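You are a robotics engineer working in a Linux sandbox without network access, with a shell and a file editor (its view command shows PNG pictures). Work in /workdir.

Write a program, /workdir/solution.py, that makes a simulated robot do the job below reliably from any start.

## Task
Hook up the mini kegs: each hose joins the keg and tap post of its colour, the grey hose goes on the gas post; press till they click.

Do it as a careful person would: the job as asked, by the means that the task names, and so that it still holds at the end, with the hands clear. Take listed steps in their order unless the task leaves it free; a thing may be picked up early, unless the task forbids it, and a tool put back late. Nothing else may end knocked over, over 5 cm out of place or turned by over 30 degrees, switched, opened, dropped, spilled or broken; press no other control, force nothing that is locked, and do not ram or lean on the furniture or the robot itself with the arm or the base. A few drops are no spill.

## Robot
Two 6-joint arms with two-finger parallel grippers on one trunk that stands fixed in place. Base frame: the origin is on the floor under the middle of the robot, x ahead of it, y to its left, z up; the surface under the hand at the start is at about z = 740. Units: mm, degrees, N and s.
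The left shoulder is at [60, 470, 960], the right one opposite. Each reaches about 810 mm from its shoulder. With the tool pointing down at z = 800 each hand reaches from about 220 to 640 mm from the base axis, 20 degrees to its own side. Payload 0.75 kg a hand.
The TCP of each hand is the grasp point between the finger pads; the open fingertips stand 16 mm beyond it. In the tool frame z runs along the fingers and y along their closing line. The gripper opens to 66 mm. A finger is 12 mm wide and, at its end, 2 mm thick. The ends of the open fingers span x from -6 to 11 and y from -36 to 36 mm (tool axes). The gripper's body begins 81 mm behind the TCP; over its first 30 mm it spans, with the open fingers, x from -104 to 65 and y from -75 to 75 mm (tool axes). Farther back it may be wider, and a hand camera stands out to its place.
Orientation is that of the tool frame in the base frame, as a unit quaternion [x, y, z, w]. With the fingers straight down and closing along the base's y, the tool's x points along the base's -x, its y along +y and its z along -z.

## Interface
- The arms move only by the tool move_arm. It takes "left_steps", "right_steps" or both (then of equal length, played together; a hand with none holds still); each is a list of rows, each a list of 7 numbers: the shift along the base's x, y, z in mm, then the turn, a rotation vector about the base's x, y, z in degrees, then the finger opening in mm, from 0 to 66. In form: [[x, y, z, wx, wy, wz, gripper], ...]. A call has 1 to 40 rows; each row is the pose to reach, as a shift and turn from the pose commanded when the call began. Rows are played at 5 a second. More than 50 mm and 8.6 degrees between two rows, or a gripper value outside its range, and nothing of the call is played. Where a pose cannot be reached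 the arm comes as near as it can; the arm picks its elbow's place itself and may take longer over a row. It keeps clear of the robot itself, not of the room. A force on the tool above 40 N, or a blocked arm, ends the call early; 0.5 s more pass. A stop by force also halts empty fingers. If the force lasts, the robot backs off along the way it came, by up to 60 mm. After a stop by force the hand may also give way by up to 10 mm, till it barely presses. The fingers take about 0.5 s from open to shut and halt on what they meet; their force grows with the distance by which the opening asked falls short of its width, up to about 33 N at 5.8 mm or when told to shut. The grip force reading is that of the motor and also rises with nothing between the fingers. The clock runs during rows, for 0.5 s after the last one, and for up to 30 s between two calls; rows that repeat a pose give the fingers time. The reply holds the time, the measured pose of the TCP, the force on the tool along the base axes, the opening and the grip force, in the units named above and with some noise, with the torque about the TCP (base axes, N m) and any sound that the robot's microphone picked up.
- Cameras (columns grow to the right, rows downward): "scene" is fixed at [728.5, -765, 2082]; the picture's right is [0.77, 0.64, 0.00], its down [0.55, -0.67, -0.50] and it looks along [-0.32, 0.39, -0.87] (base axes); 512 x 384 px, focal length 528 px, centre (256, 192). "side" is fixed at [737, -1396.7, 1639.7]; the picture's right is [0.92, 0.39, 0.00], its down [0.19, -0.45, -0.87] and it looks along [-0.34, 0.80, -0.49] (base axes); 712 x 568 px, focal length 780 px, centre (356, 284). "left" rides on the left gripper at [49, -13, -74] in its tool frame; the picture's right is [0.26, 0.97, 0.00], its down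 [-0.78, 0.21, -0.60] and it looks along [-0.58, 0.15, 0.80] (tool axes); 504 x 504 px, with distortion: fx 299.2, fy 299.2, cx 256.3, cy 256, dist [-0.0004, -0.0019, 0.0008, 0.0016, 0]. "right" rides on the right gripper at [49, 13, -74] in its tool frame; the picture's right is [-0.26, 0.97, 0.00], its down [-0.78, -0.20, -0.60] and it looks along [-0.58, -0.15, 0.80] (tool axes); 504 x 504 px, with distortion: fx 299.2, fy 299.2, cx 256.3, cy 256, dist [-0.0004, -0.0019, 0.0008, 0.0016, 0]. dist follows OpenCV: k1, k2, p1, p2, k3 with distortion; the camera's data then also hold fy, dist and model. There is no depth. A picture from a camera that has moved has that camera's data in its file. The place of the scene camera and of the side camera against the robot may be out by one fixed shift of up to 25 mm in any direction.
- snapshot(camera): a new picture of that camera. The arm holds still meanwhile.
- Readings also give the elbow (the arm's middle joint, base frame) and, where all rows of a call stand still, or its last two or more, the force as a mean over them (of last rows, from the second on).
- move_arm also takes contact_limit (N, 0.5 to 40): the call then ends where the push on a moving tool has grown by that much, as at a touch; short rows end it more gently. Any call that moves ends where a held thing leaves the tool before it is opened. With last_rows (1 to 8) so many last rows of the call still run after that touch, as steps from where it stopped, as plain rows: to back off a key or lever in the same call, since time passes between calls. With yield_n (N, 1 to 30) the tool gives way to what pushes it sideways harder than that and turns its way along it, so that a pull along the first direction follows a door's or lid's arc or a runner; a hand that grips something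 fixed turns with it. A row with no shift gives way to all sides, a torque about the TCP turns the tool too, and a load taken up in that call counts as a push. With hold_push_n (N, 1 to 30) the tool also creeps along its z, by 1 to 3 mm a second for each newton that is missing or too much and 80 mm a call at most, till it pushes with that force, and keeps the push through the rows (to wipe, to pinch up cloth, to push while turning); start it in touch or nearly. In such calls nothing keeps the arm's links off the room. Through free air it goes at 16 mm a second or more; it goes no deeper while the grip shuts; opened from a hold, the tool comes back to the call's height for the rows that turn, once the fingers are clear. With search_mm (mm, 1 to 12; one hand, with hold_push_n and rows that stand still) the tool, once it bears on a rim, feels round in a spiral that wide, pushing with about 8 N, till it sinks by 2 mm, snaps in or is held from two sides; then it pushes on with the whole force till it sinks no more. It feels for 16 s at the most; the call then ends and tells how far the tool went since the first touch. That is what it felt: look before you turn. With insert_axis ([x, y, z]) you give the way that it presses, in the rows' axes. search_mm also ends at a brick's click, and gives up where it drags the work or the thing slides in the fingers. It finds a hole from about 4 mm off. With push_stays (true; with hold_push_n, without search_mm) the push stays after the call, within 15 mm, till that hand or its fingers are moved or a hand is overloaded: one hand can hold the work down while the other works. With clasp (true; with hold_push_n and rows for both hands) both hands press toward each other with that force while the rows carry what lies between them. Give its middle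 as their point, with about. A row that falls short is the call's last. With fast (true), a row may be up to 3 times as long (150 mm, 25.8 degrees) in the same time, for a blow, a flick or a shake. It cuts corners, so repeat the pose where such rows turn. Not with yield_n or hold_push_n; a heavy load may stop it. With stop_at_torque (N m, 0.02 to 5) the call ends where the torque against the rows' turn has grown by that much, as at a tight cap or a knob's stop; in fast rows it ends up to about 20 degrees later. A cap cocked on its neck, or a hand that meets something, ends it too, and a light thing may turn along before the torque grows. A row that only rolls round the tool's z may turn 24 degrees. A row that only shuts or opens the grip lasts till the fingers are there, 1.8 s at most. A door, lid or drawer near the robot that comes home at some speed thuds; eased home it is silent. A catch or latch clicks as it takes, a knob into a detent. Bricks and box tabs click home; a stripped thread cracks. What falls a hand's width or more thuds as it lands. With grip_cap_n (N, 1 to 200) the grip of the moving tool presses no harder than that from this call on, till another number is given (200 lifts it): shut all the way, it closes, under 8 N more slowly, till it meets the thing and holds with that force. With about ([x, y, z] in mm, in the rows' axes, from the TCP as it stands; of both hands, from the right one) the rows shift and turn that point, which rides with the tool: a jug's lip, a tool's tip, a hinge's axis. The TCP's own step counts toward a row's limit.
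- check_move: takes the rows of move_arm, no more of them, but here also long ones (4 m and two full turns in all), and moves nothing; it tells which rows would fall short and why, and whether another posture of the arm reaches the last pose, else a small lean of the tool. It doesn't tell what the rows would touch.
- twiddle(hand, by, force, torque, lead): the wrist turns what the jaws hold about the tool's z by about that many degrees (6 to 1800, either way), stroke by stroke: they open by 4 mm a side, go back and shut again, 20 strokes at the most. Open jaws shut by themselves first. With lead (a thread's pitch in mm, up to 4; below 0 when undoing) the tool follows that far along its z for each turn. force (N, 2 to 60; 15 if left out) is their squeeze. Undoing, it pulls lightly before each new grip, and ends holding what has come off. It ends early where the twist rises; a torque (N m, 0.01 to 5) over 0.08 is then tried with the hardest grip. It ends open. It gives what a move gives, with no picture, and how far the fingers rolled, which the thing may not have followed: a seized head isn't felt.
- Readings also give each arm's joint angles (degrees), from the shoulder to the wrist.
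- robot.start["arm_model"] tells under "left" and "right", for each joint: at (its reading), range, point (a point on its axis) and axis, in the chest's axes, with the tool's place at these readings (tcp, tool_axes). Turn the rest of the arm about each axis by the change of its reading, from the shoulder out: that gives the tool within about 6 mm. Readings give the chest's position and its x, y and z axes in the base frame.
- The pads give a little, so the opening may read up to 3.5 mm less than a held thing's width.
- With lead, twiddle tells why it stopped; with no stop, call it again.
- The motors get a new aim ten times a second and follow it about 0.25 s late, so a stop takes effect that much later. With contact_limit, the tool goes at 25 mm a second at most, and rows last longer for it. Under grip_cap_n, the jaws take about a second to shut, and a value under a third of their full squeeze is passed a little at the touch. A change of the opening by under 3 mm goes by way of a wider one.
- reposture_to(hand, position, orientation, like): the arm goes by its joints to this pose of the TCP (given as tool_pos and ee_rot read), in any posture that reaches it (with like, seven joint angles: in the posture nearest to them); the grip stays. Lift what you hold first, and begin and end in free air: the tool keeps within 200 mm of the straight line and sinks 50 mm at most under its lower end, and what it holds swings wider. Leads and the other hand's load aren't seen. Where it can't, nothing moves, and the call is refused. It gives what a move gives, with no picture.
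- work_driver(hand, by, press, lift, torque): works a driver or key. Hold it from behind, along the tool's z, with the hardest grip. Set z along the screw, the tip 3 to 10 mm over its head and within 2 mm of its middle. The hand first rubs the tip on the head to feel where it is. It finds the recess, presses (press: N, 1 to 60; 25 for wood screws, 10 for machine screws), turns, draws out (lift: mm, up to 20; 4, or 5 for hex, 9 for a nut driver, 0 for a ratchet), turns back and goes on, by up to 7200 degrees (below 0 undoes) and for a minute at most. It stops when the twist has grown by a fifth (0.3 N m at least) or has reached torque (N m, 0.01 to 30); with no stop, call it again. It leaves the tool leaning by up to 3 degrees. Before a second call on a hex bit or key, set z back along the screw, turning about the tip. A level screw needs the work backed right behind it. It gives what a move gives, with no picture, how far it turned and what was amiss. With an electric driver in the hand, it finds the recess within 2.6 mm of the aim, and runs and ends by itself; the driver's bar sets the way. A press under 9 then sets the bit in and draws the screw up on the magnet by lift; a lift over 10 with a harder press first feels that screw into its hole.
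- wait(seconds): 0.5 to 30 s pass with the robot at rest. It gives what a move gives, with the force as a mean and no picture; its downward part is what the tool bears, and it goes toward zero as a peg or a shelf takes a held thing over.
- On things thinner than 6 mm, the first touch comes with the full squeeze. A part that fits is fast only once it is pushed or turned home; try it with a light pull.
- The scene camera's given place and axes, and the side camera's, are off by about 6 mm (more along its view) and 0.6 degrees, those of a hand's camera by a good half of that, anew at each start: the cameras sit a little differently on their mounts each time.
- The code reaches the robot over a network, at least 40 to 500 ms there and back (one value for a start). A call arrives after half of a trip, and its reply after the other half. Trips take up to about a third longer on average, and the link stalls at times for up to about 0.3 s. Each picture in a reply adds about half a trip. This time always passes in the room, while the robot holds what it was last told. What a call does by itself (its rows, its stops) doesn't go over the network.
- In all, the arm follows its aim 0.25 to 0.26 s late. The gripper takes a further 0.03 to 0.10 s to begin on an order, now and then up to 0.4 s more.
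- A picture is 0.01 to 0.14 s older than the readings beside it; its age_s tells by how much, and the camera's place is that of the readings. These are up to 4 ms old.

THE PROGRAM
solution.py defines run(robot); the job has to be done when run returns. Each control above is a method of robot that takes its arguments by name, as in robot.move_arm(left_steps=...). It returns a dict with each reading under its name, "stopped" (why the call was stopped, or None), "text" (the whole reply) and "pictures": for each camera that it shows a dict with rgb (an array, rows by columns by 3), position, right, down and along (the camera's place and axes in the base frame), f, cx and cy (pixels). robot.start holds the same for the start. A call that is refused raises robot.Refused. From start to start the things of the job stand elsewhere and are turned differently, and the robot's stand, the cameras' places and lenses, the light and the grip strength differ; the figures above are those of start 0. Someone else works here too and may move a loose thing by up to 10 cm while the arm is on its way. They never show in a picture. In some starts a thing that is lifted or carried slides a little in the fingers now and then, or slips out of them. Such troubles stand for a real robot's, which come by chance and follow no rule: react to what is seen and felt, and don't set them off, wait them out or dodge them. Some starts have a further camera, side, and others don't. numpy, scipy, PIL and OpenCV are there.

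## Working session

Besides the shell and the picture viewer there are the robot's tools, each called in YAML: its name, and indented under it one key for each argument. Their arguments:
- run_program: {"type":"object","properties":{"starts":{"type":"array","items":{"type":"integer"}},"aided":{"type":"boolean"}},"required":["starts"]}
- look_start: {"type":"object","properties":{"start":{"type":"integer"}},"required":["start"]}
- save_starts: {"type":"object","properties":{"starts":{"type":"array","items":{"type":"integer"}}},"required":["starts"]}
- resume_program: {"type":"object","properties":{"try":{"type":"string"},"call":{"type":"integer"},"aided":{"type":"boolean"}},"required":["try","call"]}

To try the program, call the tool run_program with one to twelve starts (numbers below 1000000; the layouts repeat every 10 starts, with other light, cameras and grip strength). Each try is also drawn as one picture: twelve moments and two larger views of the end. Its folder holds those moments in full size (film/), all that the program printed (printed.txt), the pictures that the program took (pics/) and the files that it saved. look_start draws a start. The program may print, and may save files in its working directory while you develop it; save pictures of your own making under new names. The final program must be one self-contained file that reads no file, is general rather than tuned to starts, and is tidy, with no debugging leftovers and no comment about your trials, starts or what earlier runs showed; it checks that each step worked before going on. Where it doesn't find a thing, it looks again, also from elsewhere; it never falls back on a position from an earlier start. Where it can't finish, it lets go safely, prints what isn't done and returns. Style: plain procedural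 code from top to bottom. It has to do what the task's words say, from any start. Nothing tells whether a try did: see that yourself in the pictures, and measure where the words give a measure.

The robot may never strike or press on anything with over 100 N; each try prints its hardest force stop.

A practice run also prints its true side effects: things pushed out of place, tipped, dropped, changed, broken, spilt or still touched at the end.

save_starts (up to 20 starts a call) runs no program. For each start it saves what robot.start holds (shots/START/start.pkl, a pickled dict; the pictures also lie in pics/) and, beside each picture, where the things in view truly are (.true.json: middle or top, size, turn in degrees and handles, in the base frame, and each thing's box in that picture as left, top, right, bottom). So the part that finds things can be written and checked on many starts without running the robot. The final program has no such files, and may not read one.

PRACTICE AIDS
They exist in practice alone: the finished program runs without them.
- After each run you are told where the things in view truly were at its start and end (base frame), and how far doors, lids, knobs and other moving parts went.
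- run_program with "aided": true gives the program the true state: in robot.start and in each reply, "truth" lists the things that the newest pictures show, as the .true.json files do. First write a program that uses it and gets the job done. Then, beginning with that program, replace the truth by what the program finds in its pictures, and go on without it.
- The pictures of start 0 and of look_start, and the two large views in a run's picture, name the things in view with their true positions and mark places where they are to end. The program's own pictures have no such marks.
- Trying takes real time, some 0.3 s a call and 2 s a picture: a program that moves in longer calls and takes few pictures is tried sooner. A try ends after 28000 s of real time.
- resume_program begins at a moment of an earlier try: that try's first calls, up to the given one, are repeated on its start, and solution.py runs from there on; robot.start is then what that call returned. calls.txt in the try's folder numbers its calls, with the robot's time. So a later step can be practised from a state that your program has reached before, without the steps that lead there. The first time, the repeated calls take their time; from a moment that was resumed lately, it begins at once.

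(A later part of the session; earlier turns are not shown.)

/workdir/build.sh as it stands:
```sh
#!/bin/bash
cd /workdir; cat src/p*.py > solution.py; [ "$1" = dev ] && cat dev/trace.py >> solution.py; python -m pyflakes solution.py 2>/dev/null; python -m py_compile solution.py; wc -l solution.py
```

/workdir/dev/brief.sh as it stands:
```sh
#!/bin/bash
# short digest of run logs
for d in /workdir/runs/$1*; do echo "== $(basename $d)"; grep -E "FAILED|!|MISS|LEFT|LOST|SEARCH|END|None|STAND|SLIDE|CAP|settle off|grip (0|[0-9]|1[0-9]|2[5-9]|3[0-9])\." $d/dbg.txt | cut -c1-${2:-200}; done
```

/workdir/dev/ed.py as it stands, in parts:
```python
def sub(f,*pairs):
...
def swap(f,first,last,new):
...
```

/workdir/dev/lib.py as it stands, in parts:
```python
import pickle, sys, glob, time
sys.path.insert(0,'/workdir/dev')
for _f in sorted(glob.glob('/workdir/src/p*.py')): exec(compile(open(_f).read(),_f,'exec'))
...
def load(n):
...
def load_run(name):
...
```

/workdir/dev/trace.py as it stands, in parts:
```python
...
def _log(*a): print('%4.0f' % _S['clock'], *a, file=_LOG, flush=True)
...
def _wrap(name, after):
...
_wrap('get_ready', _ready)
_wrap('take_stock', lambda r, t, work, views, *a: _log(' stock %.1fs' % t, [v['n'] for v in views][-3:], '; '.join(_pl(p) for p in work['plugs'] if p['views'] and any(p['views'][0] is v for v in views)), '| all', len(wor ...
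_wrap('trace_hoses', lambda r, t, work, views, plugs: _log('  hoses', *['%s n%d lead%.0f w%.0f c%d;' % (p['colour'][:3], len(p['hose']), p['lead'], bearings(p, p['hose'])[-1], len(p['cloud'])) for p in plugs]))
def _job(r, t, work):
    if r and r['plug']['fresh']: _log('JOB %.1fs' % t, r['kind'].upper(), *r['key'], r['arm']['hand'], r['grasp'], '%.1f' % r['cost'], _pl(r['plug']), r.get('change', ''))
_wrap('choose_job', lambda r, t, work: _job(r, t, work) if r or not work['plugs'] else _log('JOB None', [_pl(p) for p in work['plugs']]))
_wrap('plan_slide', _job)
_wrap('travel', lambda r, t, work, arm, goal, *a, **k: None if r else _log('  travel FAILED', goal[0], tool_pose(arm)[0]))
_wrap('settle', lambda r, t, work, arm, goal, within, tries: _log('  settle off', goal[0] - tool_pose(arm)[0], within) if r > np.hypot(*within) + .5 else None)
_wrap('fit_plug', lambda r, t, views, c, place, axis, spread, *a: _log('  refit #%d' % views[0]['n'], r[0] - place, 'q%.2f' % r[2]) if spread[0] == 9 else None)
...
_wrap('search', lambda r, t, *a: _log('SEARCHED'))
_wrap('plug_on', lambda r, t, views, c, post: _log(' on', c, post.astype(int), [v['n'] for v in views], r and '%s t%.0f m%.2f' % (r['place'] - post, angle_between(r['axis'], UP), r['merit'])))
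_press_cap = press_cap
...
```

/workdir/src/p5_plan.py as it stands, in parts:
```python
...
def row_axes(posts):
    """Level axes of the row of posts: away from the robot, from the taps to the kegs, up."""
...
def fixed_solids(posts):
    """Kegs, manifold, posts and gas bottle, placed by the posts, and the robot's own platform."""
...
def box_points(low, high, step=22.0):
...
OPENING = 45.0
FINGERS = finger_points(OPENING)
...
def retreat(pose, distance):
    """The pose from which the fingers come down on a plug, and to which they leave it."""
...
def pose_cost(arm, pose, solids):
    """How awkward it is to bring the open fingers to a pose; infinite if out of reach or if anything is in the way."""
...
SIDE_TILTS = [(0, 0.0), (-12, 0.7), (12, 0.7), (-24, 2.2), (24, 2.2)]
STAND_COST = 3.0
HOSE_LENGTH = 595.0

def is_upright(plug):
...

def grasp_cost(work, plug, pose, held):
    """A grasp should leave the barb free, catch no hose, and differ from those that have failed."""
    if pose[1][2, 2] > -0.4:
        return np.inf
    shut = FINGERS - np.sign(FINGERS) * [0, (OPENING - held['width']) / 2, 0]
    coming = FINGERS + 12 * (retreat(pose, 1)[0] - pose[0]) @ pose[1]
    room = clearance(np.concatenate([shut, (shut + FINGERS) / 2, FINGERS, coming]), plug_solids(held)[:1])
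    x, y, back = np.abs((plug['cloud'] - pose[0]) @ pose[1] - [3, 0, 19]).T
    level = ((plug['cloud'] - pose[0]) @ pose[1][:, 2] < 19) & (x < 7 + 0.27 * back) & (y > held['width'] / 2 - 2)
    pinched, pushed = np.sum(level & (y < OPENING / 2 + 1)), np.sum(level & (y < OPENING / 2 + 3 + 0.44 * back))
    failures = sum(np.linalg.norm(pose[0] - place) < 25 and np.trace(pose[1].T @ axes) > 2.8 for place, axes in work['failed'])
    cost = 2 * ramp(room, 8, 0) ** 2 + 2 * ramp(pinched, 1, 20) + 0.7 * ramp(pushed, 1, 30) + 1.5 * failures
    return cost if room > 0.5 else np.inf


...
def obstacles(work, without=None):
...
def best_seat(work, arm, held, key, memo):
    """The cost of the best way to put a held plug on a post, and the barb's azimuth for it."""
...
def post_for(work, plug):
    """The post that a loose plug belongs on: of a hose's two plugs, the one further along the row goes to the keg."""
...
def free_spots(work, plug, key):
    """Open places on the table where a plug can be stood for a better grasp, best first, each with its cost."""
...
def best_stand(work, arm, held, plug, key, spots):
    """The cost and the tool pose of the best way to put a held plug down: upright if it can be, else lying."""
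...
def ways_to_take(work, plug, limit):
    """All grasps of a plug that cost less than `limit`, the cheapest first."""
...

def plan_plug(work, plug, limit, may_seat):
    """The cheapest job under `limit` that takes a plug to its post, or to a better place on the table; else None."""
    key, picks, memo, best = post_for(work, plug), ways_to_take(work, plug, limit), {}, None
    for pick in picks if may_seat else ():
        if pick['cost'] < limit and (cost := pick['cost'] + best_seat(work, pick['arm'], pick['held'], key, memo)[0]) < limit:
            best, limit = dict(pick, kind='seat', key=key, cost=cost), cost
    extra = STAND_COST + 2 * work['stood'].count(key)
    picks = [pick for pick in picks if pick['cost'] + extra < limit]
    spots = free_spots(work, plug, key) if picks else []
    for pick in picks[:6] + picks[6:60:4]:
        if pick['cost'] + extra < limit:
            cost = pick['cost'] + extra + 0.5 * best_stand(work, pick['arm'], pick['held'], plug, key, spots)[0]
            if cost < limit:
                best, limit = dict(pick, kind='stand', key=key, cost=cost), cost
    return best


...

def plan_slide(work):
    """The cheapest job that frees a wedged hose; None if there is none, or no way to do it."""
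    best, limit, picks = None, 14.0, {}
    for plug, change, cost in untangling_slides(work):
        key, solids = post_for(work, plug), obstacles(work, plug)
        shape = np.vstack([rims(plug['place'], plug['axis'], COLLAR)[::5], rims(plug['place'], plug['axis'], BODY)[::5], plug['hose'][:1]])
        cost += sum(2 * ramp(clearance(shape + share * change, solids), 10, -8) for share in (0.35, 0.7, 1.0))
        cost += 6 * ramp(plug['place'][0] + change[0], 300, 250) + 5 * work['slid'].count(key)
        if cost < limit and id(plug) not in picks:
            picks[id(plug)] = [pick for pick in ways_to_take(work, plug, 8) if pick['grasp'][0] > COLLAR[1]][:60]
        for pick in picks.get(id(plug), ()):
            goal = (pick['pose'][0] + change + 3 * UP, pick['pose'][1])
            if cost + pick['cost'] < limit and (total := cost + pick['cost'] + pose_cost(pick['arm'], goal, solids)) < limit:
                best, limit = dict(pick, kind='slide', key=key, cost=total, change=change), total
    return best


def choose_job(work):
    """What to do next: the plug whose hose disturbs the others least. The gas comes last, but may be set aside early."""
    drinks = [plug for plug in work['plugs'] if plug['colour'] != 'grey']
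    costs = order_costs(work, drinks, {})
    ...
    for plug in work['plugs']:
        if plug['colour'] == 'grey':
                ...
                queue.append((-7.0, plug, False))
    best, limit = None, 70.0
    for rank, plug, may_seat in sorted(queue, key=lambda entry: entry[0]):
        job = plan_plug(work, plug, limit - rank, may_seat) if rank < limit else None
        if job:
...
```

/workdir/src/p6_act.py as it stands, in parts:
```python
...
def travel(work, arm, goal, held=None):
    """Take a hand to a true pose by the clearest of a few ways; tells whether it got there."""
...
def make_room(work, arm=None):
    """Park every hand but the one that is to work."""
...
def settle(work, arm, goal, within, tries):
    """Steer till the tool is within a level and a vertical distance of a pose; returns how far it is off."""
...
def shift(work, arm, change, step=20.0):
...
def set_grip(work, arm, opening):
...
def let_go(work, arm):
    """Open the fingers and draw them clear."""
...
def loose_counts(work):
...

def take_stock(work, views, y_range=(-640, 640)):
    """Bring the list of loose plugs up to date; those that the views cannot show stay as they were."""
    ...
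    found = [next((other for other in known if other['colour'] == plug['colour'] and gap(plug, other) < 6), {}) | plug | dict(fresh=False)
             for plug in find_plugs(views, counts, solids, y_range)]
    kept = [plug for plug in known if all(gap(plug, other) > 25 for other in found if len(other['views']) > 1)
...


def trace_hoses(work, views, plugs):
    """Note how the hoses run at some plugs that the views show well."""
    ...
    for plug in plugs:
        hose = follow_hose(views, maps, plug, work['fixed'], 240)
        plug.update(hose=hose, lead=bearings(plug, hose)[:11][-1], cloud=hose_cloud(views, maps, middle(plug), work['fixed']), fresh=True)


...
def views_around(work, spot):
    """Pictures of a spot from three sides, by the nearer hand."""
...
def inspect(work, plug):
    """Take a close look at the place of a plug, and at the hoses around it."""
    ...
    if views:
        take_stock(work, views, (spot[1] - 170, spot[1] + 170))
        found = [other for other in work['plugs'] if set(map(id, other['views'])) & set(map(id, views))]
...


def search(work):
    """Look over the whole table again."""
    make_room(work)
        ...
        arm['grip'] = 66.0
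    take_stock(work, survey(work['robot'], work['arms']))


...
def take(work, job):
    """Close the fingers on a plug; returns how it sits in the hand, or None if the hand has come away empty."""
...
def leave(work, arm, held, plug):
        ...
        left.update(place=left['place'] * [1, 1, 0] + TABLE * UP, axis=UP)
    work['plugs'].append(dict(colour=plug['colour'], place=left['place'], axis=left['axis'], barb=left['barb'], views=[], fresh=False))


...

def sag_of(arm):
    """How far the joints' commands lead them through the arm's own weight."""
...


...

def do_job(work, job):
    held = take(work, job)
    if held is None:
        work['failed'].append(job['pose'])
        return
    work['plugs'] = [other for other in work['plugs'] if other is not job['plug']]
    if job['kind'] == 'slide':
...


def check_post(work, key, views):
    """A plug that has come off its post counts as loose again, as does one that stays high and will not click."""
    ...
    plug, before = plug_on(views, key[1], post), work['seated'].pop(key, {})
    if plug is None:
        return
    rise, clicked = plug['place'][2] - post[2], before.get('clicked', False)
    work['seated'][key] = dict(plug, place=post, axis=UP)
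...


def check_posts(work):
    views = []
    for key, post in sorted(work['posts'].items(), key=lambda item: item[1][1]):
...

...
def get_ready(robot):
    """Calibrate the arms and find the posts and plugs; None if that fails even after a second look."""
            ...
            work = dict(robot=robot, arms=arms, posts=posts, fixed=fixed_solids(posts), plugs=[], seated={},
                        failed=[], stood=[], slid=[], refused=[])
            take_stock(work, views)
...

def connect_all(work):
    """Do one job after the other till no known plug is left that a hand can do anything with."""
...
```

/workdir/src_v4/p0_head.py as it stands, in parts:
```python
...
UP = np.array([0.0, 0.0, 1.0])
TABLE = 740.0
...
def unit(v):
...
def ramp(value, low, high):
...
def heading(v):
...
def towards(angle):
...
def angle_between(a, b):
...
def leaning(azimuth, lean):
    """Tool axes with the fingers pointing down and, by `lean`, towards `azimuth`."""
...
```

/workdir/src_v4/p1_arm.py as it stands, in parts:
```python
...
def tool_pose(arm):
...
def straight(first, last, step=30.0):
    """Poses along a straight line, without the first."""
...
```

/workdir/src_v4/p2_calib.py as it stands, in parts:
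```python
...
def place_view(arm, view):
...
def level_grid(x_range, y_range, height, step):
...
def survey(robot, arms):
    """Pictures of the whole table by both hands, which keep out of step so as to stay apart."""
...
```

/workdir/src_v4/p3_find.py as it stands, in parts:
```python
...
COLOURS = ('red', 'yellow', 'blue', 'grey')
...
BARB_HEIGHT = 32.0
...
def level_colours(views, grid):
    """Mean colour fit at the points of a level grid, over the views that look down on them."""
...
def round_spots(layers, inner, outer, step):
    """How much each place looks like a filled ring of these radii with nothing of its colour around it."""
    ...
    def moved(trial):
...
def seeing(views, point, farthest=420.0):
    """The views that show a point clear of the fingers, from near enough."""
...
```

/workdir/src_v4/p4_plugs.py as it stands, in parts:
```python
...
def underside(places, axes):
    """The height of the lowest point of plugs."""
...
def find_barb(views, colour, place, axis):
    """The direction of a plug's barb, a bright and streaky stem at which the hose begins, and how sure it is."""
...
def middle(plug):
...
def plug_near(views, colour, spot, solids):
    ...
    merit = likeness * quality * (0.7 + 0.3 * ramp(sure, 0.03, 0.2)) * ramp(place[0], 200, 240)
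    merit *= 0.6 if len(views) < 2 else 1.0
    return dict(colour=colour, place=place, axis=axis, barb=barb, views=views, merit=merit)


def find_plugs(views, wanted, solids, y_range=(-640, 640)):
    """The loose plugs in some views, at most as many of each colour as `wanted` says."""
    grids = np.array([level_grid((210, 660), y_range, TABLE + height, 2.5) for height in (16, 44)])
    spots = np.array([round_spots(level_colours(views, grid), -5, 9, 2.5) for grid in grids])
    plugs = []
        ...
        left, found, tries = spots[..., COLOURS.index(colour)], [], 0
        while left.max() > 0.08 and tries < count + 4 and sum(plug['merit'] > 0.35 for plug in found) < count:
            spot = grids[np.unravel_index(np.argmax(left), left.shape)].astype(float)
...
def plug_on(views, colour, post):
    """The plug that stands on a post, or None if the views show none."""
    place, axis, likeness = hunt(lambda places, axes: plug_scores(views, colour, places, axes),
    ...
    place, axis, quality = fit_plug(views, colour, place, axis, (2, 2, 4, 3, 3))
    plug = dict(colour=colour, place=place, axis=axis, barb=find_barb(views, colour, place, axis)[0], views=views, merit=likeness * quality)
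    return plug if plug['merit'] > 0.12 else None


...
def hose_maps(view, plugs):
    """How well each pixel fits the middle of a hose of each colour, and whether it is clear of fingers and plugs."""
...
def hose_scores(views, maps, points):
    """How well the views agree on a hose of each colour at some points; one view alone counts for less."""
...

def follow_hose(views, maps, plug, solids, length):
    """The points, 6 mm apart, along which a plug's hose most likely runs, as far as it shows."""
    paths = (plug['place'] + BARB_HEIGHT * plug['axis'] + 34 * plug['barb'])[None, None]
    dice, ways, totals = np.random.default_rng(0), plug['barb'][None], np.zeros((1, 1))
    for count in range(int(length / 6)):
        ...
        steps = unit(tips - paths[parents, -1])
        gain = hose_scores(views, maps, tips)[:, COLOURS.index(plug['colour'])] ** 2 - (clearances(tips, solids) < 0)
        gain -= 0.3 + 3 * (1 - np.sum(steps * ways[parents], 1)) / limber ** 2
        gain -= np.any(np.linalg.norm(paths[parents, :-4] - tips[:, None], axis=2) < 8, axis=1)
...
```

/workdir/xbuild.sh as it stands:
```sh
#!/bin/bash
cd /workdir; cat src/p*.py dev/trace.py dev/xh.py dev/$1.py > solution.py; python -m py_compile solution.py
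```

View /workdir/v/a.png

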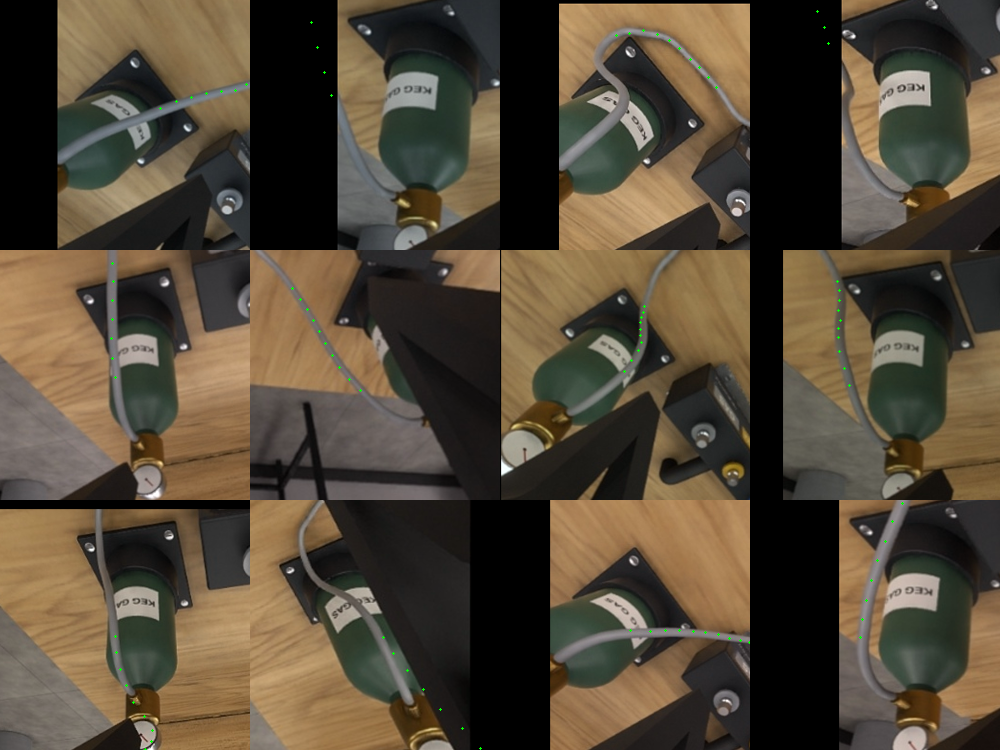

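```bash
cd /workdir && cat > /tmp/e5.py <<'EOF'
import sys; sys.path.insert(0, '/workdir/dev')
from ed import *
sub('src/p4_plugs.py',
 ('''def follow_hose(views, maps, plug, solids, length):
    """The points, 6 mm apart, along which a plug's hose most likely runs, as far as it shows."""
    paths = (plug['place'] + BARB_HEIGHT * plug['axis'] + 34 * plug['barb'])[None, None]
    dice, ways, totals = np.random.default_rng(0), plug['barb'][None], np.zeros((1, 1))''',
 '''def barb_end(plug):
    return plug['place'] + BARB_HEIGHT * plug['axis'] + 34 * plug['barb'], plug['barb']


def follow_hose(views, maps, colour, start, solids, length):
    """The points, 6 mm apart, along which a hose most likely runs on from a point and a direction, as far as it shows."""
    dice, paths, ways, totals = np.random.default_rng(0), start[0][None, None], start[1][None], np.zeros((1, 1))'''),
 ("COLOURS.index(plug['colour'])] ** 2", "COLOURS.index(colour)] ** 2"),
 ('''def find_plugs(views, wanted, solids, y_range=(-640, 640)):''', '''def find_plugs(views, wanted, solids, y_range, heights):'''),
 ('''    grids = np.array([level_grid((210, 660), y_range, TABLE + height, 2.5) for height in (16, 44)])
    spots = np.array([round_spots(level_colours(views, grid), -5, 9, 2.5) for grid in grids])''',
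 '''    grids = np.array([level_grid((210, 660), y_range, TABLE + height, 2.5) for height in heights])
    spots = np.array([round_spots(level_colours(views, grid), -5, 9, 2.5) * (1 if height < 50 else 0.7)
                      for grid, height in zip(grids, heights)])'''),
 ("tries < count + 4 and", "tries < count + 2 + len(heights) and"),
 ("    merit *= 0.6 if len(views) < 2 else 1.0\n", "    merit *= (0.6 if len(views) < 2 else 1.0) * (1 - 0.3 * ramp(underside(place, axis) - TABLE, 15, 40))\n"))

swap('src/p5_plan.py', 'def plan_plug(', 'def plan_slide(', '''def hose_grasps(work, plug):
    """Ways to grip a plug's hose, the cheapest first: the cost, the arm, the pose, and where the plug will then dangle."""
    solids, hose, picks = obstacles(work), plug['hose'], []
    maps = [hose_maps(view, work['plugs']) for view in plug['views']]
    beside = box_points((-2, -22, 0), (8, 22, 14), 6.0)
    for k in range(3, min(len(hose) - 2, 45), 3):
        along, length = unit(hose[k - 2] - hose[k + 2]), plug.get('hidden', 0) + 34 + 6 * k
        for axes in [leaning(azimuth, lean) for azimuth in range(0, 360, 20) for lean in (-15, 0, 20, 40)]:
            if abs(along @ axes[:, 1]) < 0.3 and abs(along @ axes[:, 2]) < 0.8:
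                place = hose[k] - axes @ [3, 0, 5]
                rise = max(0, TABLE + 0.8 - (place + FINGERS @ axes.T)[:, 2].min())
                pose = (place + rise * UP, axes)
                for arm in work['arms'].values():
                    if (cost := pose_cost(arm, pose, solids)) < np.inf:
                        others = np.delete(hose_scores(plug['views'], maps, pose[0] + beside @ axes.T), COLOURS.index(plug['colour']), 1)
                        cost += length / 80 + 2 * ramp(rise, 6, 11) + 3 * ramp(others.max(), 0.6, 0.85) + failures(work, pose)
                        picks.append((cost, arm, pose, 0.6 * min(length, 110) * along * [1, 1, 0] - 0.5 * length * UP))
    return sorted(picks, key=lambda pick: pick[0])


def plan_fetch(work, plug, limit):
    """The cheapest job under `limit` that lifts a plug to the open table by its hose; else None."""
    key, best = post_for(work, plug), None
    extra = FETCH_COST + 3 * work['fetched'].count(key)
    picks = hose_grasps(work, plug)[:30:2] if extra < limit else []
    spots = free_spots(work, plug, key) if picks else []
    for cost, arm, (place, axes), dangle in picks:
        wanted = max(place[2], plug['place'][2] + 40) - 2 * dangle[2] + 60 * ramp(plug['place'][0] - work['posts'][key][0], -70, -20)
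        for own, spot in spots:
            last = spot - dangle * [1, 1, 0.6] + 20 * UP
            for top in np.linspace(wanted, max(place[2], last[2]) + 30, 5):
                way = np.linspace(place, last, 3) * [1, 1, 0] + top * UP
                total = extra + cost + own / 2 + (wanted - top) / 60
                if total < limit and (total := total + max(pose_cost(arm, (stop, axes), work['fixed']) for stop in [*way, last])) < limit:
                    best, limit = dict(kind='fetch', key=key, plug=plug, arm=arm, pose=(place, axes), cost=total,
                                       top=top, last=last, dangle=dangle), total
    return best


def plan_plug(work, plug, limit, may_seat):
    """The cheapest job under `limit` that takes a plug to its post, or to a better place on the table; else None."""
    key, picks, memo, best = post_for(work, plug), ways_to_take(work, plug, limit), {}, None
    for pick in picks if may_seat else ():
        if pick['cost'] < limit and (cost := pick['cost'] + best_seat(work, pick['arm'], pick['held'], key, memo)[0]) < limit:
            best, limit = dict(pick, kind='seat', key=key, cost=cost), cost
    extra = STAND_COST + 2 * work['stood'].count(key)
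    picks = [pick for pick in picks if pick['cost'] + extra < limit]
    spots = free_spots(work, plug, key) if picks else []
    for pick in picks[:6] + picks[6:60:4]:
        if pick['cost'] + extra < limit:
            cost = pick['cost'] + extra + 0.5 * best_stand(work, pick['arm'], pick['held'], plug, key, spots)[0]
            if cost < limit:
                best, limit = dict(pick, kind='stand', key=key, cost=cost), cost
    return plan_fetch(work, plug, limit) or best


def wedged_hoses(work):
    """Each plug whose hose is caught in another plug, that plug, the number of the hose's point there and its offset."""
    for plug in work['plugs']:
        for other in work['plugs']:
            offsets = plug['hose'] - other['place']
            gaps = np.linalg.norm(offsets[:, :2], axis=1) + 99 * (np.abs(offsets[:, 2] - 28) > 23)
            k = np.argmin(gaps)
            if other['colour'] != plug['colour'] and is_upright(other) and gaps[k] < 11 and k < len(offsets) - 4:
                yield plug, other, k, offsets[k]


def untangling_slides(work):
    """Slides over the table that would free a hose which is wedged in the top of another plug: the plug, its shift and a cost."""
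    for plug, _, k, offset in wedged_hoses(work):
        along = heading(plug['hose'][k + 4] - plug['hose'][max(k - 4, 0)])
        for angle in (-120, -90, -60, 60, 90, 120) if offset[2] > BARB_HEIGHT and k > 1 else ():
            way, aslant = towards(along + angle), abs(np.sin(np.radians(angle)))
            yield plug, way * (55 + 0.9 * k) / aslant, 3 * (1 - aslant) - 0.1 * offset @ way


''')
sub('src/p5_plan.py',
 ("STAND_COST = 3.0\n", "STAND_COST, FETCH_COST = 3.0, 9.0\n"),
 ("""    failures = sum(np.linalg.norm(pose[0] - place) < 25 and np.trace(pose[1].T @ axes) > 2.8 for place, axes in work['failed'])
""", ""),
 ("+ 1.5 * failures\n", "+ failures(work, pose)\n"),
 ("def grasp_cost(", '''def failures(work, pose):
    """The cost of trying a grasp again that has failed."""
    return sum(1.5 for place, axes in work['failed'] if np.linalg.norm(pose[0] - place) < 25 and np.trace(pose[1].T @ axes) > 2.8)


def grasp_cost('''),
 ("""    best, limit = None, 70.0
    for rank, plug, may_seat in sorted(queue, key=lambda entry: entry[0]):
""", """    caught = [id(other) for _, other, _, offset in wedged_hoses(work) if offset[2] < BARB_HEIGHT]
    best, limit = None, 70.0
    for rank, plug, may_seat in sorted([(rank + 20 * (id(plug) in caught), plug, may_seat) for rank, plug, may_seat in queue],
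                                       key=lambda entry: entry[0]):
"""))

sub('src/p6_act.py',
 ("def take_stock(work, views, y_range=(-640, 640)):", "def take_stock(work, views, y_range=(-640, 640), heights=(16, 44)):"),
 ("find_plugs(views, counts, solids, y_range)", "find_plugs(views, counts, solids, y_range, heights)"),
 ("follow_hose(views, maps, plug, work['fixed'], 240)", "follow_hose(views, maps, plug['colour'], barb_end(plug), work['fixed'], 240)"),
 ("take_stock(work, views, (spot[1] - 170, spot[1] + 170))", "take_stock(work, views, (spot[1] - 170, spot[1] + 170), np.arange(16, max(spot[2] - TABLE + 28, 45), 28))"),
 ('''"""Look over the whole table again."""''', '''"""Look over the whole table again, also for plugs that hang or lie on something; returns the pictures."""'''),
 ("""    take_stock(work, survey(work['robot'], work['arms']))
""", '''    views = survey(work['robot'], work['arms'])
    take_stock(work, views, heights=(16, 44, 72, 100, 128))
    return views


def strays(work, views):
    """Stand-ins for plugs that do not show, each where its hose goes out of sight when traced from the other end."""
    known, axes = [*work['plugs'], *work['seated'].values()], row_axes(work['posts'])
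    maps = [hose_maps(view, known) for view in views]
    for colour, count in loose_counts(work).items():
        starts = [(barb_end(plug), HOSE_LENGTH) for plug in known if plug['colour'] == colour]
        if colour == 'grey':
            outlet = work['posts']['tap', 'grey'] * [1, 1, 0] + TABLE * UP + axes @ [-8, -112, 155]
            starts = [((outlet, axes @ [-0.6, 0, -0.8]), GAS_HOSE_LENGTH)]
        for start, length in starts if sum(plug['colour'] == colour for plug in work['plugs']) < count else ():
            hose = follow_hose(views, maps, colour, start, work['fixed'], length)[::-1]
            yield dict(colour=colour, place=hose[0] - 22 * UP, axis=UP, hose=hose, hidden=max(length - 6 * len(hose), 0), views=views)
'''),
 ("def sag_of(arm):", '''def draw_hose(work, arm, place):
    """Move a held hose to a place in short steps; where it snags, stop and ease off."""
    for step in straight(tool_pose(arm), (place, tool_pose(arm)[1]), 20.0):
        if settle(work, arm, step, (99, 99), 1) > 12:
            shift(work, arm, tool_pose(arm)[0] - step[0])
            return


def fetch(work, job):
    """Lift a plug by its hose and lay it on the open table."""
    arm, pose, level = job['arm'], job['pose'], np.array([1, 1, 0])
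    make_room(work, arm)
    work['fetched'].append(job['key'])
    work['failed'].append(pose)
    for other in work['plugs']:
        other['fresh'] = False
    arm['grip'] = OPENING
    if not travel(work, arm, retreat(pose, 62)):
        return
    if settle(work, arm, retreat(pose, 32), (2, 5), 3) < 8 and settle(work, arm, (pose[0] - UP, pose[1]), (2, 1.2), 3) < 8:
        set_grip(work, arm, 0.0)
    if 1.5 < arm['opening'] < 13:
        draw_hose(work, arm, pose[0] * level + job['top'] * UP)
        draw_hose(work, arm, job['last'] * level + tool_pose(arm)[0][2] * UP)
        last = tool_pose(arm)[0] * level + job['last'][2] * UP
        if pose_cost(arm, (last, pose[1]), obstacles(work, job['plug'])) < np.inf:
            draw_hose(work, arm, last)
        expect(work, job['plug'], dict(place=(last + job['dangle']) * level + TABLE * UP, axis=UP, barb=pose[1][:, 1]))
    let_go(work, arm)


def sag_of(arm):'''),
 ("""    work['plugs'].append(dict(colour=plug['colour'], place=left['place'], axis=left['axis'], barb=left['barb'], views=[], fresh=False))
""", """    expect(work, plug, left)
"""),
 ("def trace_hoses(", '''def expect(work, plug, left):
    """Note where to look for a plug that has been moved."""
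    work['plugs'] = [other for other in work['plugs'] if other is not plug]
    work['plugs'].append(dict(colour=plug['colour'], place=left['place'], axis=left['axis'], barb=left['barb'], views=[], fresh=False))


def trace_hoses('''),
 ("""def do_job(work, job):
    held = take(work, job)
""", """def do_job(work, job):
    if job['kind'] == 'fetch':
        fetch(work, job)
        return
    held = take(work, job)
"""),
 ("failed=[], stood=[], slid=[], refused=[])", "failed=[], stood=[], slid=[], fetched=[], refused=[])"))
swap('src/p6_act.py', 'def connect_all(', "        check_posts(work)\n        if not loose", '''def connect_all(work, overview):
    """Do one job after the other till no plug is left that a hand can do anything with."""
    given_up, jobs = len(work['posts']), 0
    for _ in range(80):
        missing = sum(loose_counts(work).values()) - len(work['plugs'])
        unseen = [plug for plug in work['plugs'] if 'hose' not in plug]
        if unseen:
            inspect(work, unseen[0])
        elif missing > given_up:
            overview, given_up = search(work), len(work['posts'])
        elif missing and overview:
            job = next((job for plug in strays(work, overview) if (job := plan_fetch(work, plug, 32.0))), None)
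            overview = None
            if job:
                fetch(work, job)
                given_up = missing - 1
        elif jobs > 22 or (job := plan_slide(work) or choose_job(work)) is None:
            return
        elif not job['plug']['fresh']:
            inspect(work, job['plug'])
        else:
            do_job(work, job)
            overview, given_up, jobs = None, missing, jobs + 1


def run(robot):
    work = get_ready(robot)
    if work is None:
        print('Nothing is hooked up: the posts were not found.')
        return
    for attempt in range(3):
        connect_all(work, search(work) if attempt else None)
''')
sub('src/p5_plan.py', ("HOSE_LENGTH = 595.0", "HOSE_LENGTH, GAS_HOSE_LENGTH = 595.0, 335.0"))
sub('dev/trace.py',
 ("r['arm']['hand'], r['grasp'],", "r['arm']['hand'], r.get('grasp') or (r['pose'][0], r['top'], r['last']),"),
 ("_wrap('plan_slide', _job)", """_wrap('plan_slide', _job)
_wrap('fetch', lambda r, t, work, j: _log(' FETCHED', j['key'], j['arm']['hand'], '%.1f' % j['cost'], 'hidden', j['plug'].get('hidden'), 'at', j['pose'][0], 'lean %.0f' % angle_between(j['pose'][1][:, 2], -UP), 'top %.0f' % j['top'], j['last'], j['dangle']))
_wrap('draw_hose', lambda r, t, work, arm, place: _log('  draw', place, 'off', tool_pose(arm)[0] - place, arm['opening'], arm['force']))"""),
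 ("views, *a: _log(' stock", "views, *a, **k: _log(' stock"),
 ("if r > np.hypot(*within) + .5 else", "if r > min(np.hypot(*within) + .5, 12) else"))
sub('dev/xh.py', ("slid=[], ", "slid=[], fetched=[], "))
EOF
python /tmp/e5.py; ./build.sh dev; sed -i 's/|CAP|/|CAP|FETCH|/' dev/brief.sh
cat > dev/t46.py <<'EOF'
# offline: stock + stray + fetch plan on a run's survey views.  RUN:lastView:seatedKeys
exec(open('/workdir/dev/lib.py').read())
for a in sys.argv[1:]:
    run, n, drop = a.split(':'); n=int(n)
    arms,posts,V=load_run(run); views=V[n-19:n+1]
    for v in views: place_view(arms[v['hand']],v)
    work=dict(arms=arms,posts=posts,fixed=fixed_solids(posts),plugs=[],seated={},failed=[],stood=[],slid=[],fetched=[],refused=[])
    for k,p in posts.items():
        pl=plug_on(seeing(views,p+22*UP),k[1],p)
        if pl: work['seated'][k]=pl
    t=time.time(); take_stock(work,views,heights=(16,44,72,100,128))
    print(run,'seated',[k[0][0]+k[1][0] for k in work['seated']],'%.1fs'%(time.time()-t),[(p['colour'],middle(p).astype(int).tolist(),int(angle_between(p['axis'],UP)),round(p['merit'],2)) for p in work['plugs']])
    if drop: work['plugs'].remove([p for p in work['plugs'] if p['colour']==drop][0])
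    for s in strays(work,views):
        t=time.time(); j=plan_fetch(work,s,32.)
        print('  stray',s['colour'],s['hose'][0],s['hidden'],'%.1fs'%(time.time()-t),j and (j['arm']['hand'],round(j['cost'],1),j['pose'][0],j['top'],j['last'],j['dangle']))
EOF
grep -h -B1 SEARCHED runs/024*/dbg.txt runs/025_start13[12]/dbg.txt runs/043_start139/dbg.txt | grep stock | cut -c1-60
```

```text
1942 solution.py
 656  stock 3.3s [103, 104, 105] red[318 250 761] t0 b117 m0
1100  stock 3.8s [164, 165, 166] yel[ 420 -205  767] t28 b7 
1295  stock 3.3s [205, 206, 207] red[ 440 -134  782] t59 b-1
1442  stock 3.7s [241, 242, 243] red[ 439 -121  768] t38 b-6
1548  stock 3.8s [268, 269, 270] red[ 439 -138  778] t70 b-1
 758  stock 2.4s [108, 109, 110]  | all 0
 894  stock 2.1s [141, 142, 143]  | all 0
1027  stock 1.9s [174, 175, 176]  | all 0
1115  stock 2.7s [150, 151, 152] gre[ 403 -360  762] t1 b12 
1334  stock 3.1s [194, 195, 196]  | all 0
1479  stock 2.3s [228, 229, 230]  | all 0
 598  stock 2.4s [93, 94, 95] red[ 323 -131  761] t0 b-169 m
```

```bash
cd /workdir && python dev/t46.py 024:105: 024:207: 025_start131:110: 025_start132:196: 025_start132:152:grey 043_start139:95:yellow 043_start138:19:grey 2>&1 | cut -c1-330; python - <<'EOF'
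import pickle
for r,n in (('024_start120',105),('025_start131',110),('025_start132',196)):
    V=pickle.load(open(f'/workdir/runs/{r}/views.pkl','rb'))[2]
    print(r,[(x['name'][:3],x['centre'],x['tilt']) for v in V[n-19:n+1] for x in (v['truth'] or []) if 'plug' in x['name']][:0], {(x['name'][:3],tuple(x['centre']),x['tilt']) for v in V[n-19:n+1] for x in (v['truth'] or []) if 'plug' in x['name']})
EOF
```

```text
024 seated ['kb', 'tb'] 6.3s [('red', [318, 249, 761], 0, np.float64(0.48)), ('yellow', [301, 217, 762], 0, np.float64(0.54)), ('grey', [345, -460, 763], 6, np.float64(0.31))]
  stray red [250.8 149.  865.3] 0 5.2s ('left', np.float64(12.7), array([255.3, 155.6, 886.8]), np.float64(916.8138484198615), array([364.3, -21.6, 775.6]), array([-10.6, -10.8, -26. ]))
  stray yellow [ 434.6 -152.2  840.1] 85.0 2.4s ('right', np.float64(13.0), array([ 389.5, -140.7,  801.1]), np.float64(1019.789347972136), array([ 293.6, -189.5,  817.3]), array([ 58.7,  -2.9, -95.5]))
024 seated ['kr', 'kb', 'ky', 'tb', 'tg'] 5.3s [('red', [440, -134, 780], 57, np.float64(0.16)), ('yellow', [425, -139, 761], 82, np.float64(0.16))]
025_start131 seated ['kr', 'kb', 'ky', 'tr', 'tb', 'ty'] 3.1s []
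  stray grey [ 511.2 -317.1  833.7] 0 2.9s ('right', np.float64(14.8), array([ 475.7, -366.6,  770.5]), np.float64(1035.6983868573172), array([ 388.9, -401.9,  797.2]), array([ 10. ,  53.1, -62. ]))
025_start132 seated ['kr', 'kb', 'ky', 'tb', 'ty', 'tg'] 5.0s []
  stray red [585.7 -42.6 809.3] 1.0 2.5s ('right', np.float64(13.4), array([ 537.6, -100.3,  877.1]), np.float64(1036.8304992040462), array([397.8, -89.6, 802.9]), array([  1.9, -20.1, -71.5]))
025_start132 seated ['kr', 'kb', 'ky', 'tb', 'ty'] 4.2s [('grey', [403, -360, 761], 1, np.float64(0.41))]
  stray red [586.1 -40.6 808.5] 0 2.0s ('right', np.float64(13.5), array([ 538.1, -100. ,  875.7]), np.float64(1034.7485483522441), array([385.6, -96.2, 802.6]), array([ 14.1, -13.5, -71. ]))
  stray grey [ 439.4 -349.1  775.6] 0 1.9s ('right', np.float64(10.6), array([ 471. , -359.3,  768.3]), np.float64(863.5517576565087), array([ 430.4, -304.2,  781. ]), array([-29.6,  25.1, -35. ]))
043_start139 seated ['kb', 'tb'] 3.0s [('red', [322, -131, 760], 0, np.float64(0.56)), ('red', [271, 431, 763], 1, np.float64(0.52)), ('yellow', [353, 329, 753], 96, np.float64(0.53)), ('yellow', [348, -250, 762], 1, np.float64(0.53)), ('grey', [362, -340, 760], 1, np.float64(0.4))]
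  stray yellow [330.  303.  755.5] 0 2.4s ('left', np.float64(14.1), array([302.5, 157.3, 756.8]), np.float64(969.4627542297352), array([358.2, 147.3, 818.8]), array([ 23.8,  61.5, -98. ]))
043_start138 seated [] 3.6s [('red', [373, 247, 762], 5, np.float64(0.5)), ('red', [372, -310, 761], 5, np.float64(0.38)), ('yellow', [314, -285, 762], 1, np.float64(0.6)), ('yellow', [317, 150, 761], 1, np.float64(0.58)), ('blue', [454, -252, 762], 0, np.float64(0.59)), ('blue', [448, 50, 760], 0, np.float64(0.55)), ('grey', [4
  stray grey [ 524.5 -488.8  906.2] 311.0 1.6s None
024_start120 [] {('yel', (298.0, 215.0, 762.0), 0), ('red', (455.0, -151.0, 832.0), 46), ('blu', (481.0, -237.0, 845.0), 0), ('red', (315.0, 255.0, 762.0), 0), ('gre', (355.0, -460.0, 765.0), 8), ('blu', (484.0, 215.0, 941.0), 1), ('yel', (441.0, -193.0, 808.0), 47)}
025_start131 [] {('red', (531.0, 12.0, 941.0), 1), ('gre', (545.0, -297.0, 834.0), 26), ('red', (530.0, -120.0, 845.0), 2), ('yel', (530.0, 141.0, 941.0), 2), ('blu', (530.0, -190.0, 845.0), 2), ('blu', (534.0, 266.0, 941.0), 1), ('yel', (530.0, -261.0, 845.0), 1)}
025_start132 [] {('red', (530.0, 63.0, 941.0), 2), ('yel', (533.0, -206.0, 845.0), 0), ('blu', (531.0, -141.0, 845.0), 2), ('yel', (531.0, 187.0, 941.0), 3), ('red', (559.0, -13.0, 810.0), 129), ('gre', (532.0, -284.0, 845.0), 1), ('blu', (530.0, 320.0, 941.0), 2)}
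```

```bash
cd /workdir && cat > /tmp/e6.py <<'EOF'
import sys; sys.path.insert(0, '/workdir/dev')
from ed import *
sub('src/p4_plugs.py', ("gain -= 0.3 + 3 * (1 - np.sum", "gain -= 0.3 + 0.0006 * (tips[:, 2] - TABLE) + 3 * (1 - np.sum"))
sub('src/p6_act.py',
 ("""    maps = [hose_maps(view, known) for view in views]
    for colour, count in loose_counts(work).items():
        starts = [(barb_end(plug), HOSE_LENGTH) for plug in known if plug['colour'] == colour]
        if colour == 'grey':
            outlet = work['posts']['tap', 'grey'] * [1, 1, 0] + TABLE * UP + axes @ [-8, -112, 155]
            starts = [((outlet, axes @ [-0.6, 0, -0.8]), GAS_HOSE_LENGTH)]
        for start, length in starts if sum(plug['colour'] == colour for plug in work['plugs']) < count else ():
            hose = follow_hose(views, maps, colour, start, work['fixed'], length)[::-1]
""", """    for colour, count in loose_counts(work).items():
        if sum(plug['colour'] == colour for plug in work['plugs']) == count:
            continue
        starts = [(barb_end(plug), HOSE_LENGTH) for plug in known if plug['colour'] == colour]
        if colour == 'grey':
            outlet = work['posts']['tap', 'grey'] * [1, 1, 0] + TABLE * UP + axes @ [-8, -112, 155]
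            starts, views = [((outlet, axes @ [-0.6, 0, -0.8]), GAS_HOSE_LENGTH)], views + views_around(work, outlet + axes @ [-30, 10, -70])
        for start, length in starts:
            hose = follow_hose(views, [hose_maps(view, known) for view in views], colour, start, work['fixed'], length)[::-1]
"""),
 ("""    views = survey(work['robot'], work['arms'])
    take_stock""", """    views = survey(work['robot'], work['arms'])
    for key in [key for key in work['posts'] if key not in work['seated']]:
        check_post(work, key, views)
    take_stock"""),
 ("""    if plug is None:
        return
""", """    if plug['merit'] < (0.12 if before else 0.27):
        return
"""))
sub('src/p4_plugs.py',
 ('''"""The plug that stands on a post, or None if the views show none."""''', '''"""The plug that fits best on a post; its merit tells whether there is one."""'''),
 ("""    plug = dict(colour=colour, place=place, axis=axis, barb=find_barb(views, colour, place, axis)[0], views=views, merit=likeness * quality)
    return plug if plug['merit'] > 0.12 else None
""", """    return dict(colour=colour, place=place, axis=axis, barb=find_barb(views, colour, place, axis)[0], views=views, merit=likeness * quality)
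"""))
sub('dev/t46.py', ("if pl: work['seated'][k]=pl", "print(k[0][0]+k[1][0],'%.2f'%pl['merit'],end=' ')\n        if pl['merit']>.27: work['seated'][k]=pl"), ("    for s in strays(", "    views_around=lambda *a:[]\n    for s in strays("))
sub('dev/trace.py', ("lambda r, t, views, c, post: _log(' on',", "lambda r, t, views, c, post: r['merit'] > .1 and _log(' on',"))
EOF
python /tmp/e6.py; ./build.sh dev;  python dev/t46.py 024:105: 024:207: 025_start131:110: 025_start132:196: 043_start139:95:yellow  2>&1 | sed 's/np.float64//g; s/array//g' | cut -c1-250
```

```text
1944 solution.py
kr 0.07 kb 0.53 ky 0.11 tr 0.03 tb 0.58 ty 0.08 tg 0.06 024 seated ['kb', 'tb'] 7.9s [('red', [318, 249, 761], 0, (0.48)), ('yellow', [301, 217, 762], 0, (0.54)), ('grey', [345, -460, 763], 6, (0.31))]
  stray red [265.1 100.1 928.9] 217.0 3.1s ('left', (15.9), ([260.6, 104.2, 917.6]), (1148.7956608403358), ([336.2,  21.6, 840.7]), ([  17.8,  -14. , -134.5]))
  stray yellow [ 435.  -148.6  827.1] 79.0 2.4s ('right', (12.3), ([ 380.1, -143.2,  790.7]), (1058.7113993081302), ([ 297. , -190.3,  815.5]), ([ 55.2,  -2.1, -92.5]))
kr 0.43 kb 0.54 ky 0.40 tr 0.07 tb 0.53 ty 0.11 tg 0.38 024 seated ['kr', 'kb', 'ky', 'tb', 'tg'] 5.1s [('red', [440, -134, 780], 57, (0.16)), ('yellow', [425, -139, 761], 82, (0.16))]
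kr 0.58 kb 0.50 ky 0.53 tr 0.51 tb 0.55 ty 0.55 tg 0.03 025_start131 seated ['kr', 'kb', 'ky', 'tr', 'tb', 'ty'] 3.4s []
  stray grey [ 509.5 -319.4  834. ] 0 2.3s ('right', (15.1), ([ 514.9, -438.3,  778.4]), (1143.9941065311637), ([ 393.6, -286.1,  829.6]), ([ -15. ,   17.2, -116. ]))
kr 0.50 kb 0.54 ky 0.50 tr 0.07 tb 0.52 ty 0.60 tg 0.42 025_start132 seated ['kr', 'kb', 'ky', 'tb', 'ty', 'tg'] 4.5s []
  stray red [582.7 -40.6 809.1] 1.0 2.6s ('right', (14.0), ([ 535.2, -100.3,  877. ]), (1080.0126545983956), ([ 398.9, -226.1,  802.9]), ([  0.9, -23.6, -71.5]))
kr 0.09 kb 0.47 ky 0.07 tr 0.08 tb 0.55 ty 0.08 tg 0.08 043_start139 seated ['kb', 'tb'] 3.5s [('red', [322, -131, 760], 0, (0.56)), ('red', [271, 431, 763], 1, (0.52)), ('yellow', [353, 329, 753], 96, (0.53)), ('yellow', [348, -250, 762], 1, (0.53))
  stray yellow [328.7 301.9 750.8] 7.0 3.1s ('left', (12.9), ([299.7, 151.9, 757. ]), (971.8221005272852), ([356.2, 148.2, 820.9]), ([  25.8,   60.6, -101.5]))
```

run_program:
  starts: [130,140]
  aided: true

```text
start 130: the program ran to its end; ended at 3057 s after 1486 calls; force stops 1, the hardest at 40 N; side effects: none; picture: runs/044_start130/film.png
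truly, at the start (base frame, mm): yellow hose middle [305.0, -104.0, 753.0]; yellow hose plug middle [301.0, 207.0, 763.0], turned -25.0 degrees; yellow hose plug middle [304.0, -352.0, 763.0], turned 31.0 degrees; red hose middle [299.0, 1.0, 757.0]; red hose plug middle [313.0, 250.0, 762.0], turned -124.0 degrees; red hose plug middle [320.0, -308.0, 763.0], turned 160.0 degrees; blue hose middle [407.0, -65.0, 752.0]; blue hose plug middle [379.0, 185.0, 762.0], turned 120.0 degrees; blue hose plug middle [377.0, -372.0, 764.0], turned 159.0 degrees; grey gas hose middle [432.0, -476.0, 806.0]; grey hose plug middle [347.0, -365.0, 766.0], turned 57.0 degrees
truly, at the end (base frame, mm): yellow hose middle [499.0, -180.0, 894.0]; yellow hose plug middle [482.0, 86.0, 942.0], turned -38.0 degrees; yellow hose plug middle [482.0, -307.0, 845.0], turned -137.0 degrees; red hose middle [361.0, -128.0, 830.0]; red hose plug middle [481.0, -37.0, 941.0], turned -127.0 degrees; red hose plug middle [479.0, -170.0, 845.0], turned -90.0 degrees; blue hose middle [413.0, 26.0, 837.0]; blue hose plug middle [483.0, 215.0, 941.0], turned -16.0 degrees; blue hose plug middle [482.0, -236.0, 845.0], turned -144.0 degrees; grey gas hose middle [459.0, -440.0, 844.0]; grey hose plug middle [488.0, -381.0, 853.0], turned 17.0 degrees
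grey tap: no click heard

start 140: the program ran to its end; ended at 1060 s after 535 calls; force stops 0; side effects: none; picture: runs/044_start140/film.png
truly, at the start (base frame, mm): yellow hose middle [305.0, -104.0, 753.0]; yellow hose plug middle [301.0, 207.0, 763.0], turned -25.0 degrees; yellow hose plug middle [304.0, -352.0, 763.0], turned 31.0 degrees; red hose middle [299.0, 1.0, 757.0]; red hose plug middle [313.0, 250.0, 762.0], turned -124.0 degrees; red hose plug middle [320.0, -308.0, 763.0], turned 160.0 degrees; blue hose middle [407.0, -65.0, 752.0]; blue hose plug middle [379.0, 185.0, 762.0], turned 120.0 degrees; blue hose plug middle [377.0, -372.0, 764.0], turned 159.0 degrees; grey gas hose middle [432.0, -476.0, 806.0]; grey hose plug middle [347.0, -365.0, 766.0], turned 57.0 degrees
truly, at the end (base frame, mm): yellow hose middle [445.0, -118.0, 873.0]; yellow hose plug middle [480.0, 92.0, 941.0], turned -113.0 degrees; yellow hose plug middle [480.0, -309.0, 845.0], turned -106.0 degrees; red hose middle [364.0, -78.0, 835.0]; red hose plug middle [481.0, -38.0, 941.0], turned -124.0 degrees; red hose plug middle [483.0, -166.0, 845.0], turned -156.0 degrees; blue hose middle [403.0, 7.0, 839.0]; blue hose plug middle [482.0, 216.0, 941.0], turned -34.0 degrees; blue hose plug middle [480.0, -239.0, 845.0], turned -105.0 degrees; grey gas hose middle [453.0, -418.0, 829.0]; grey hose plug middle [481.0, -377.0, 845.0], turned -126.0 degrees
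All plugs have clicked home.
```

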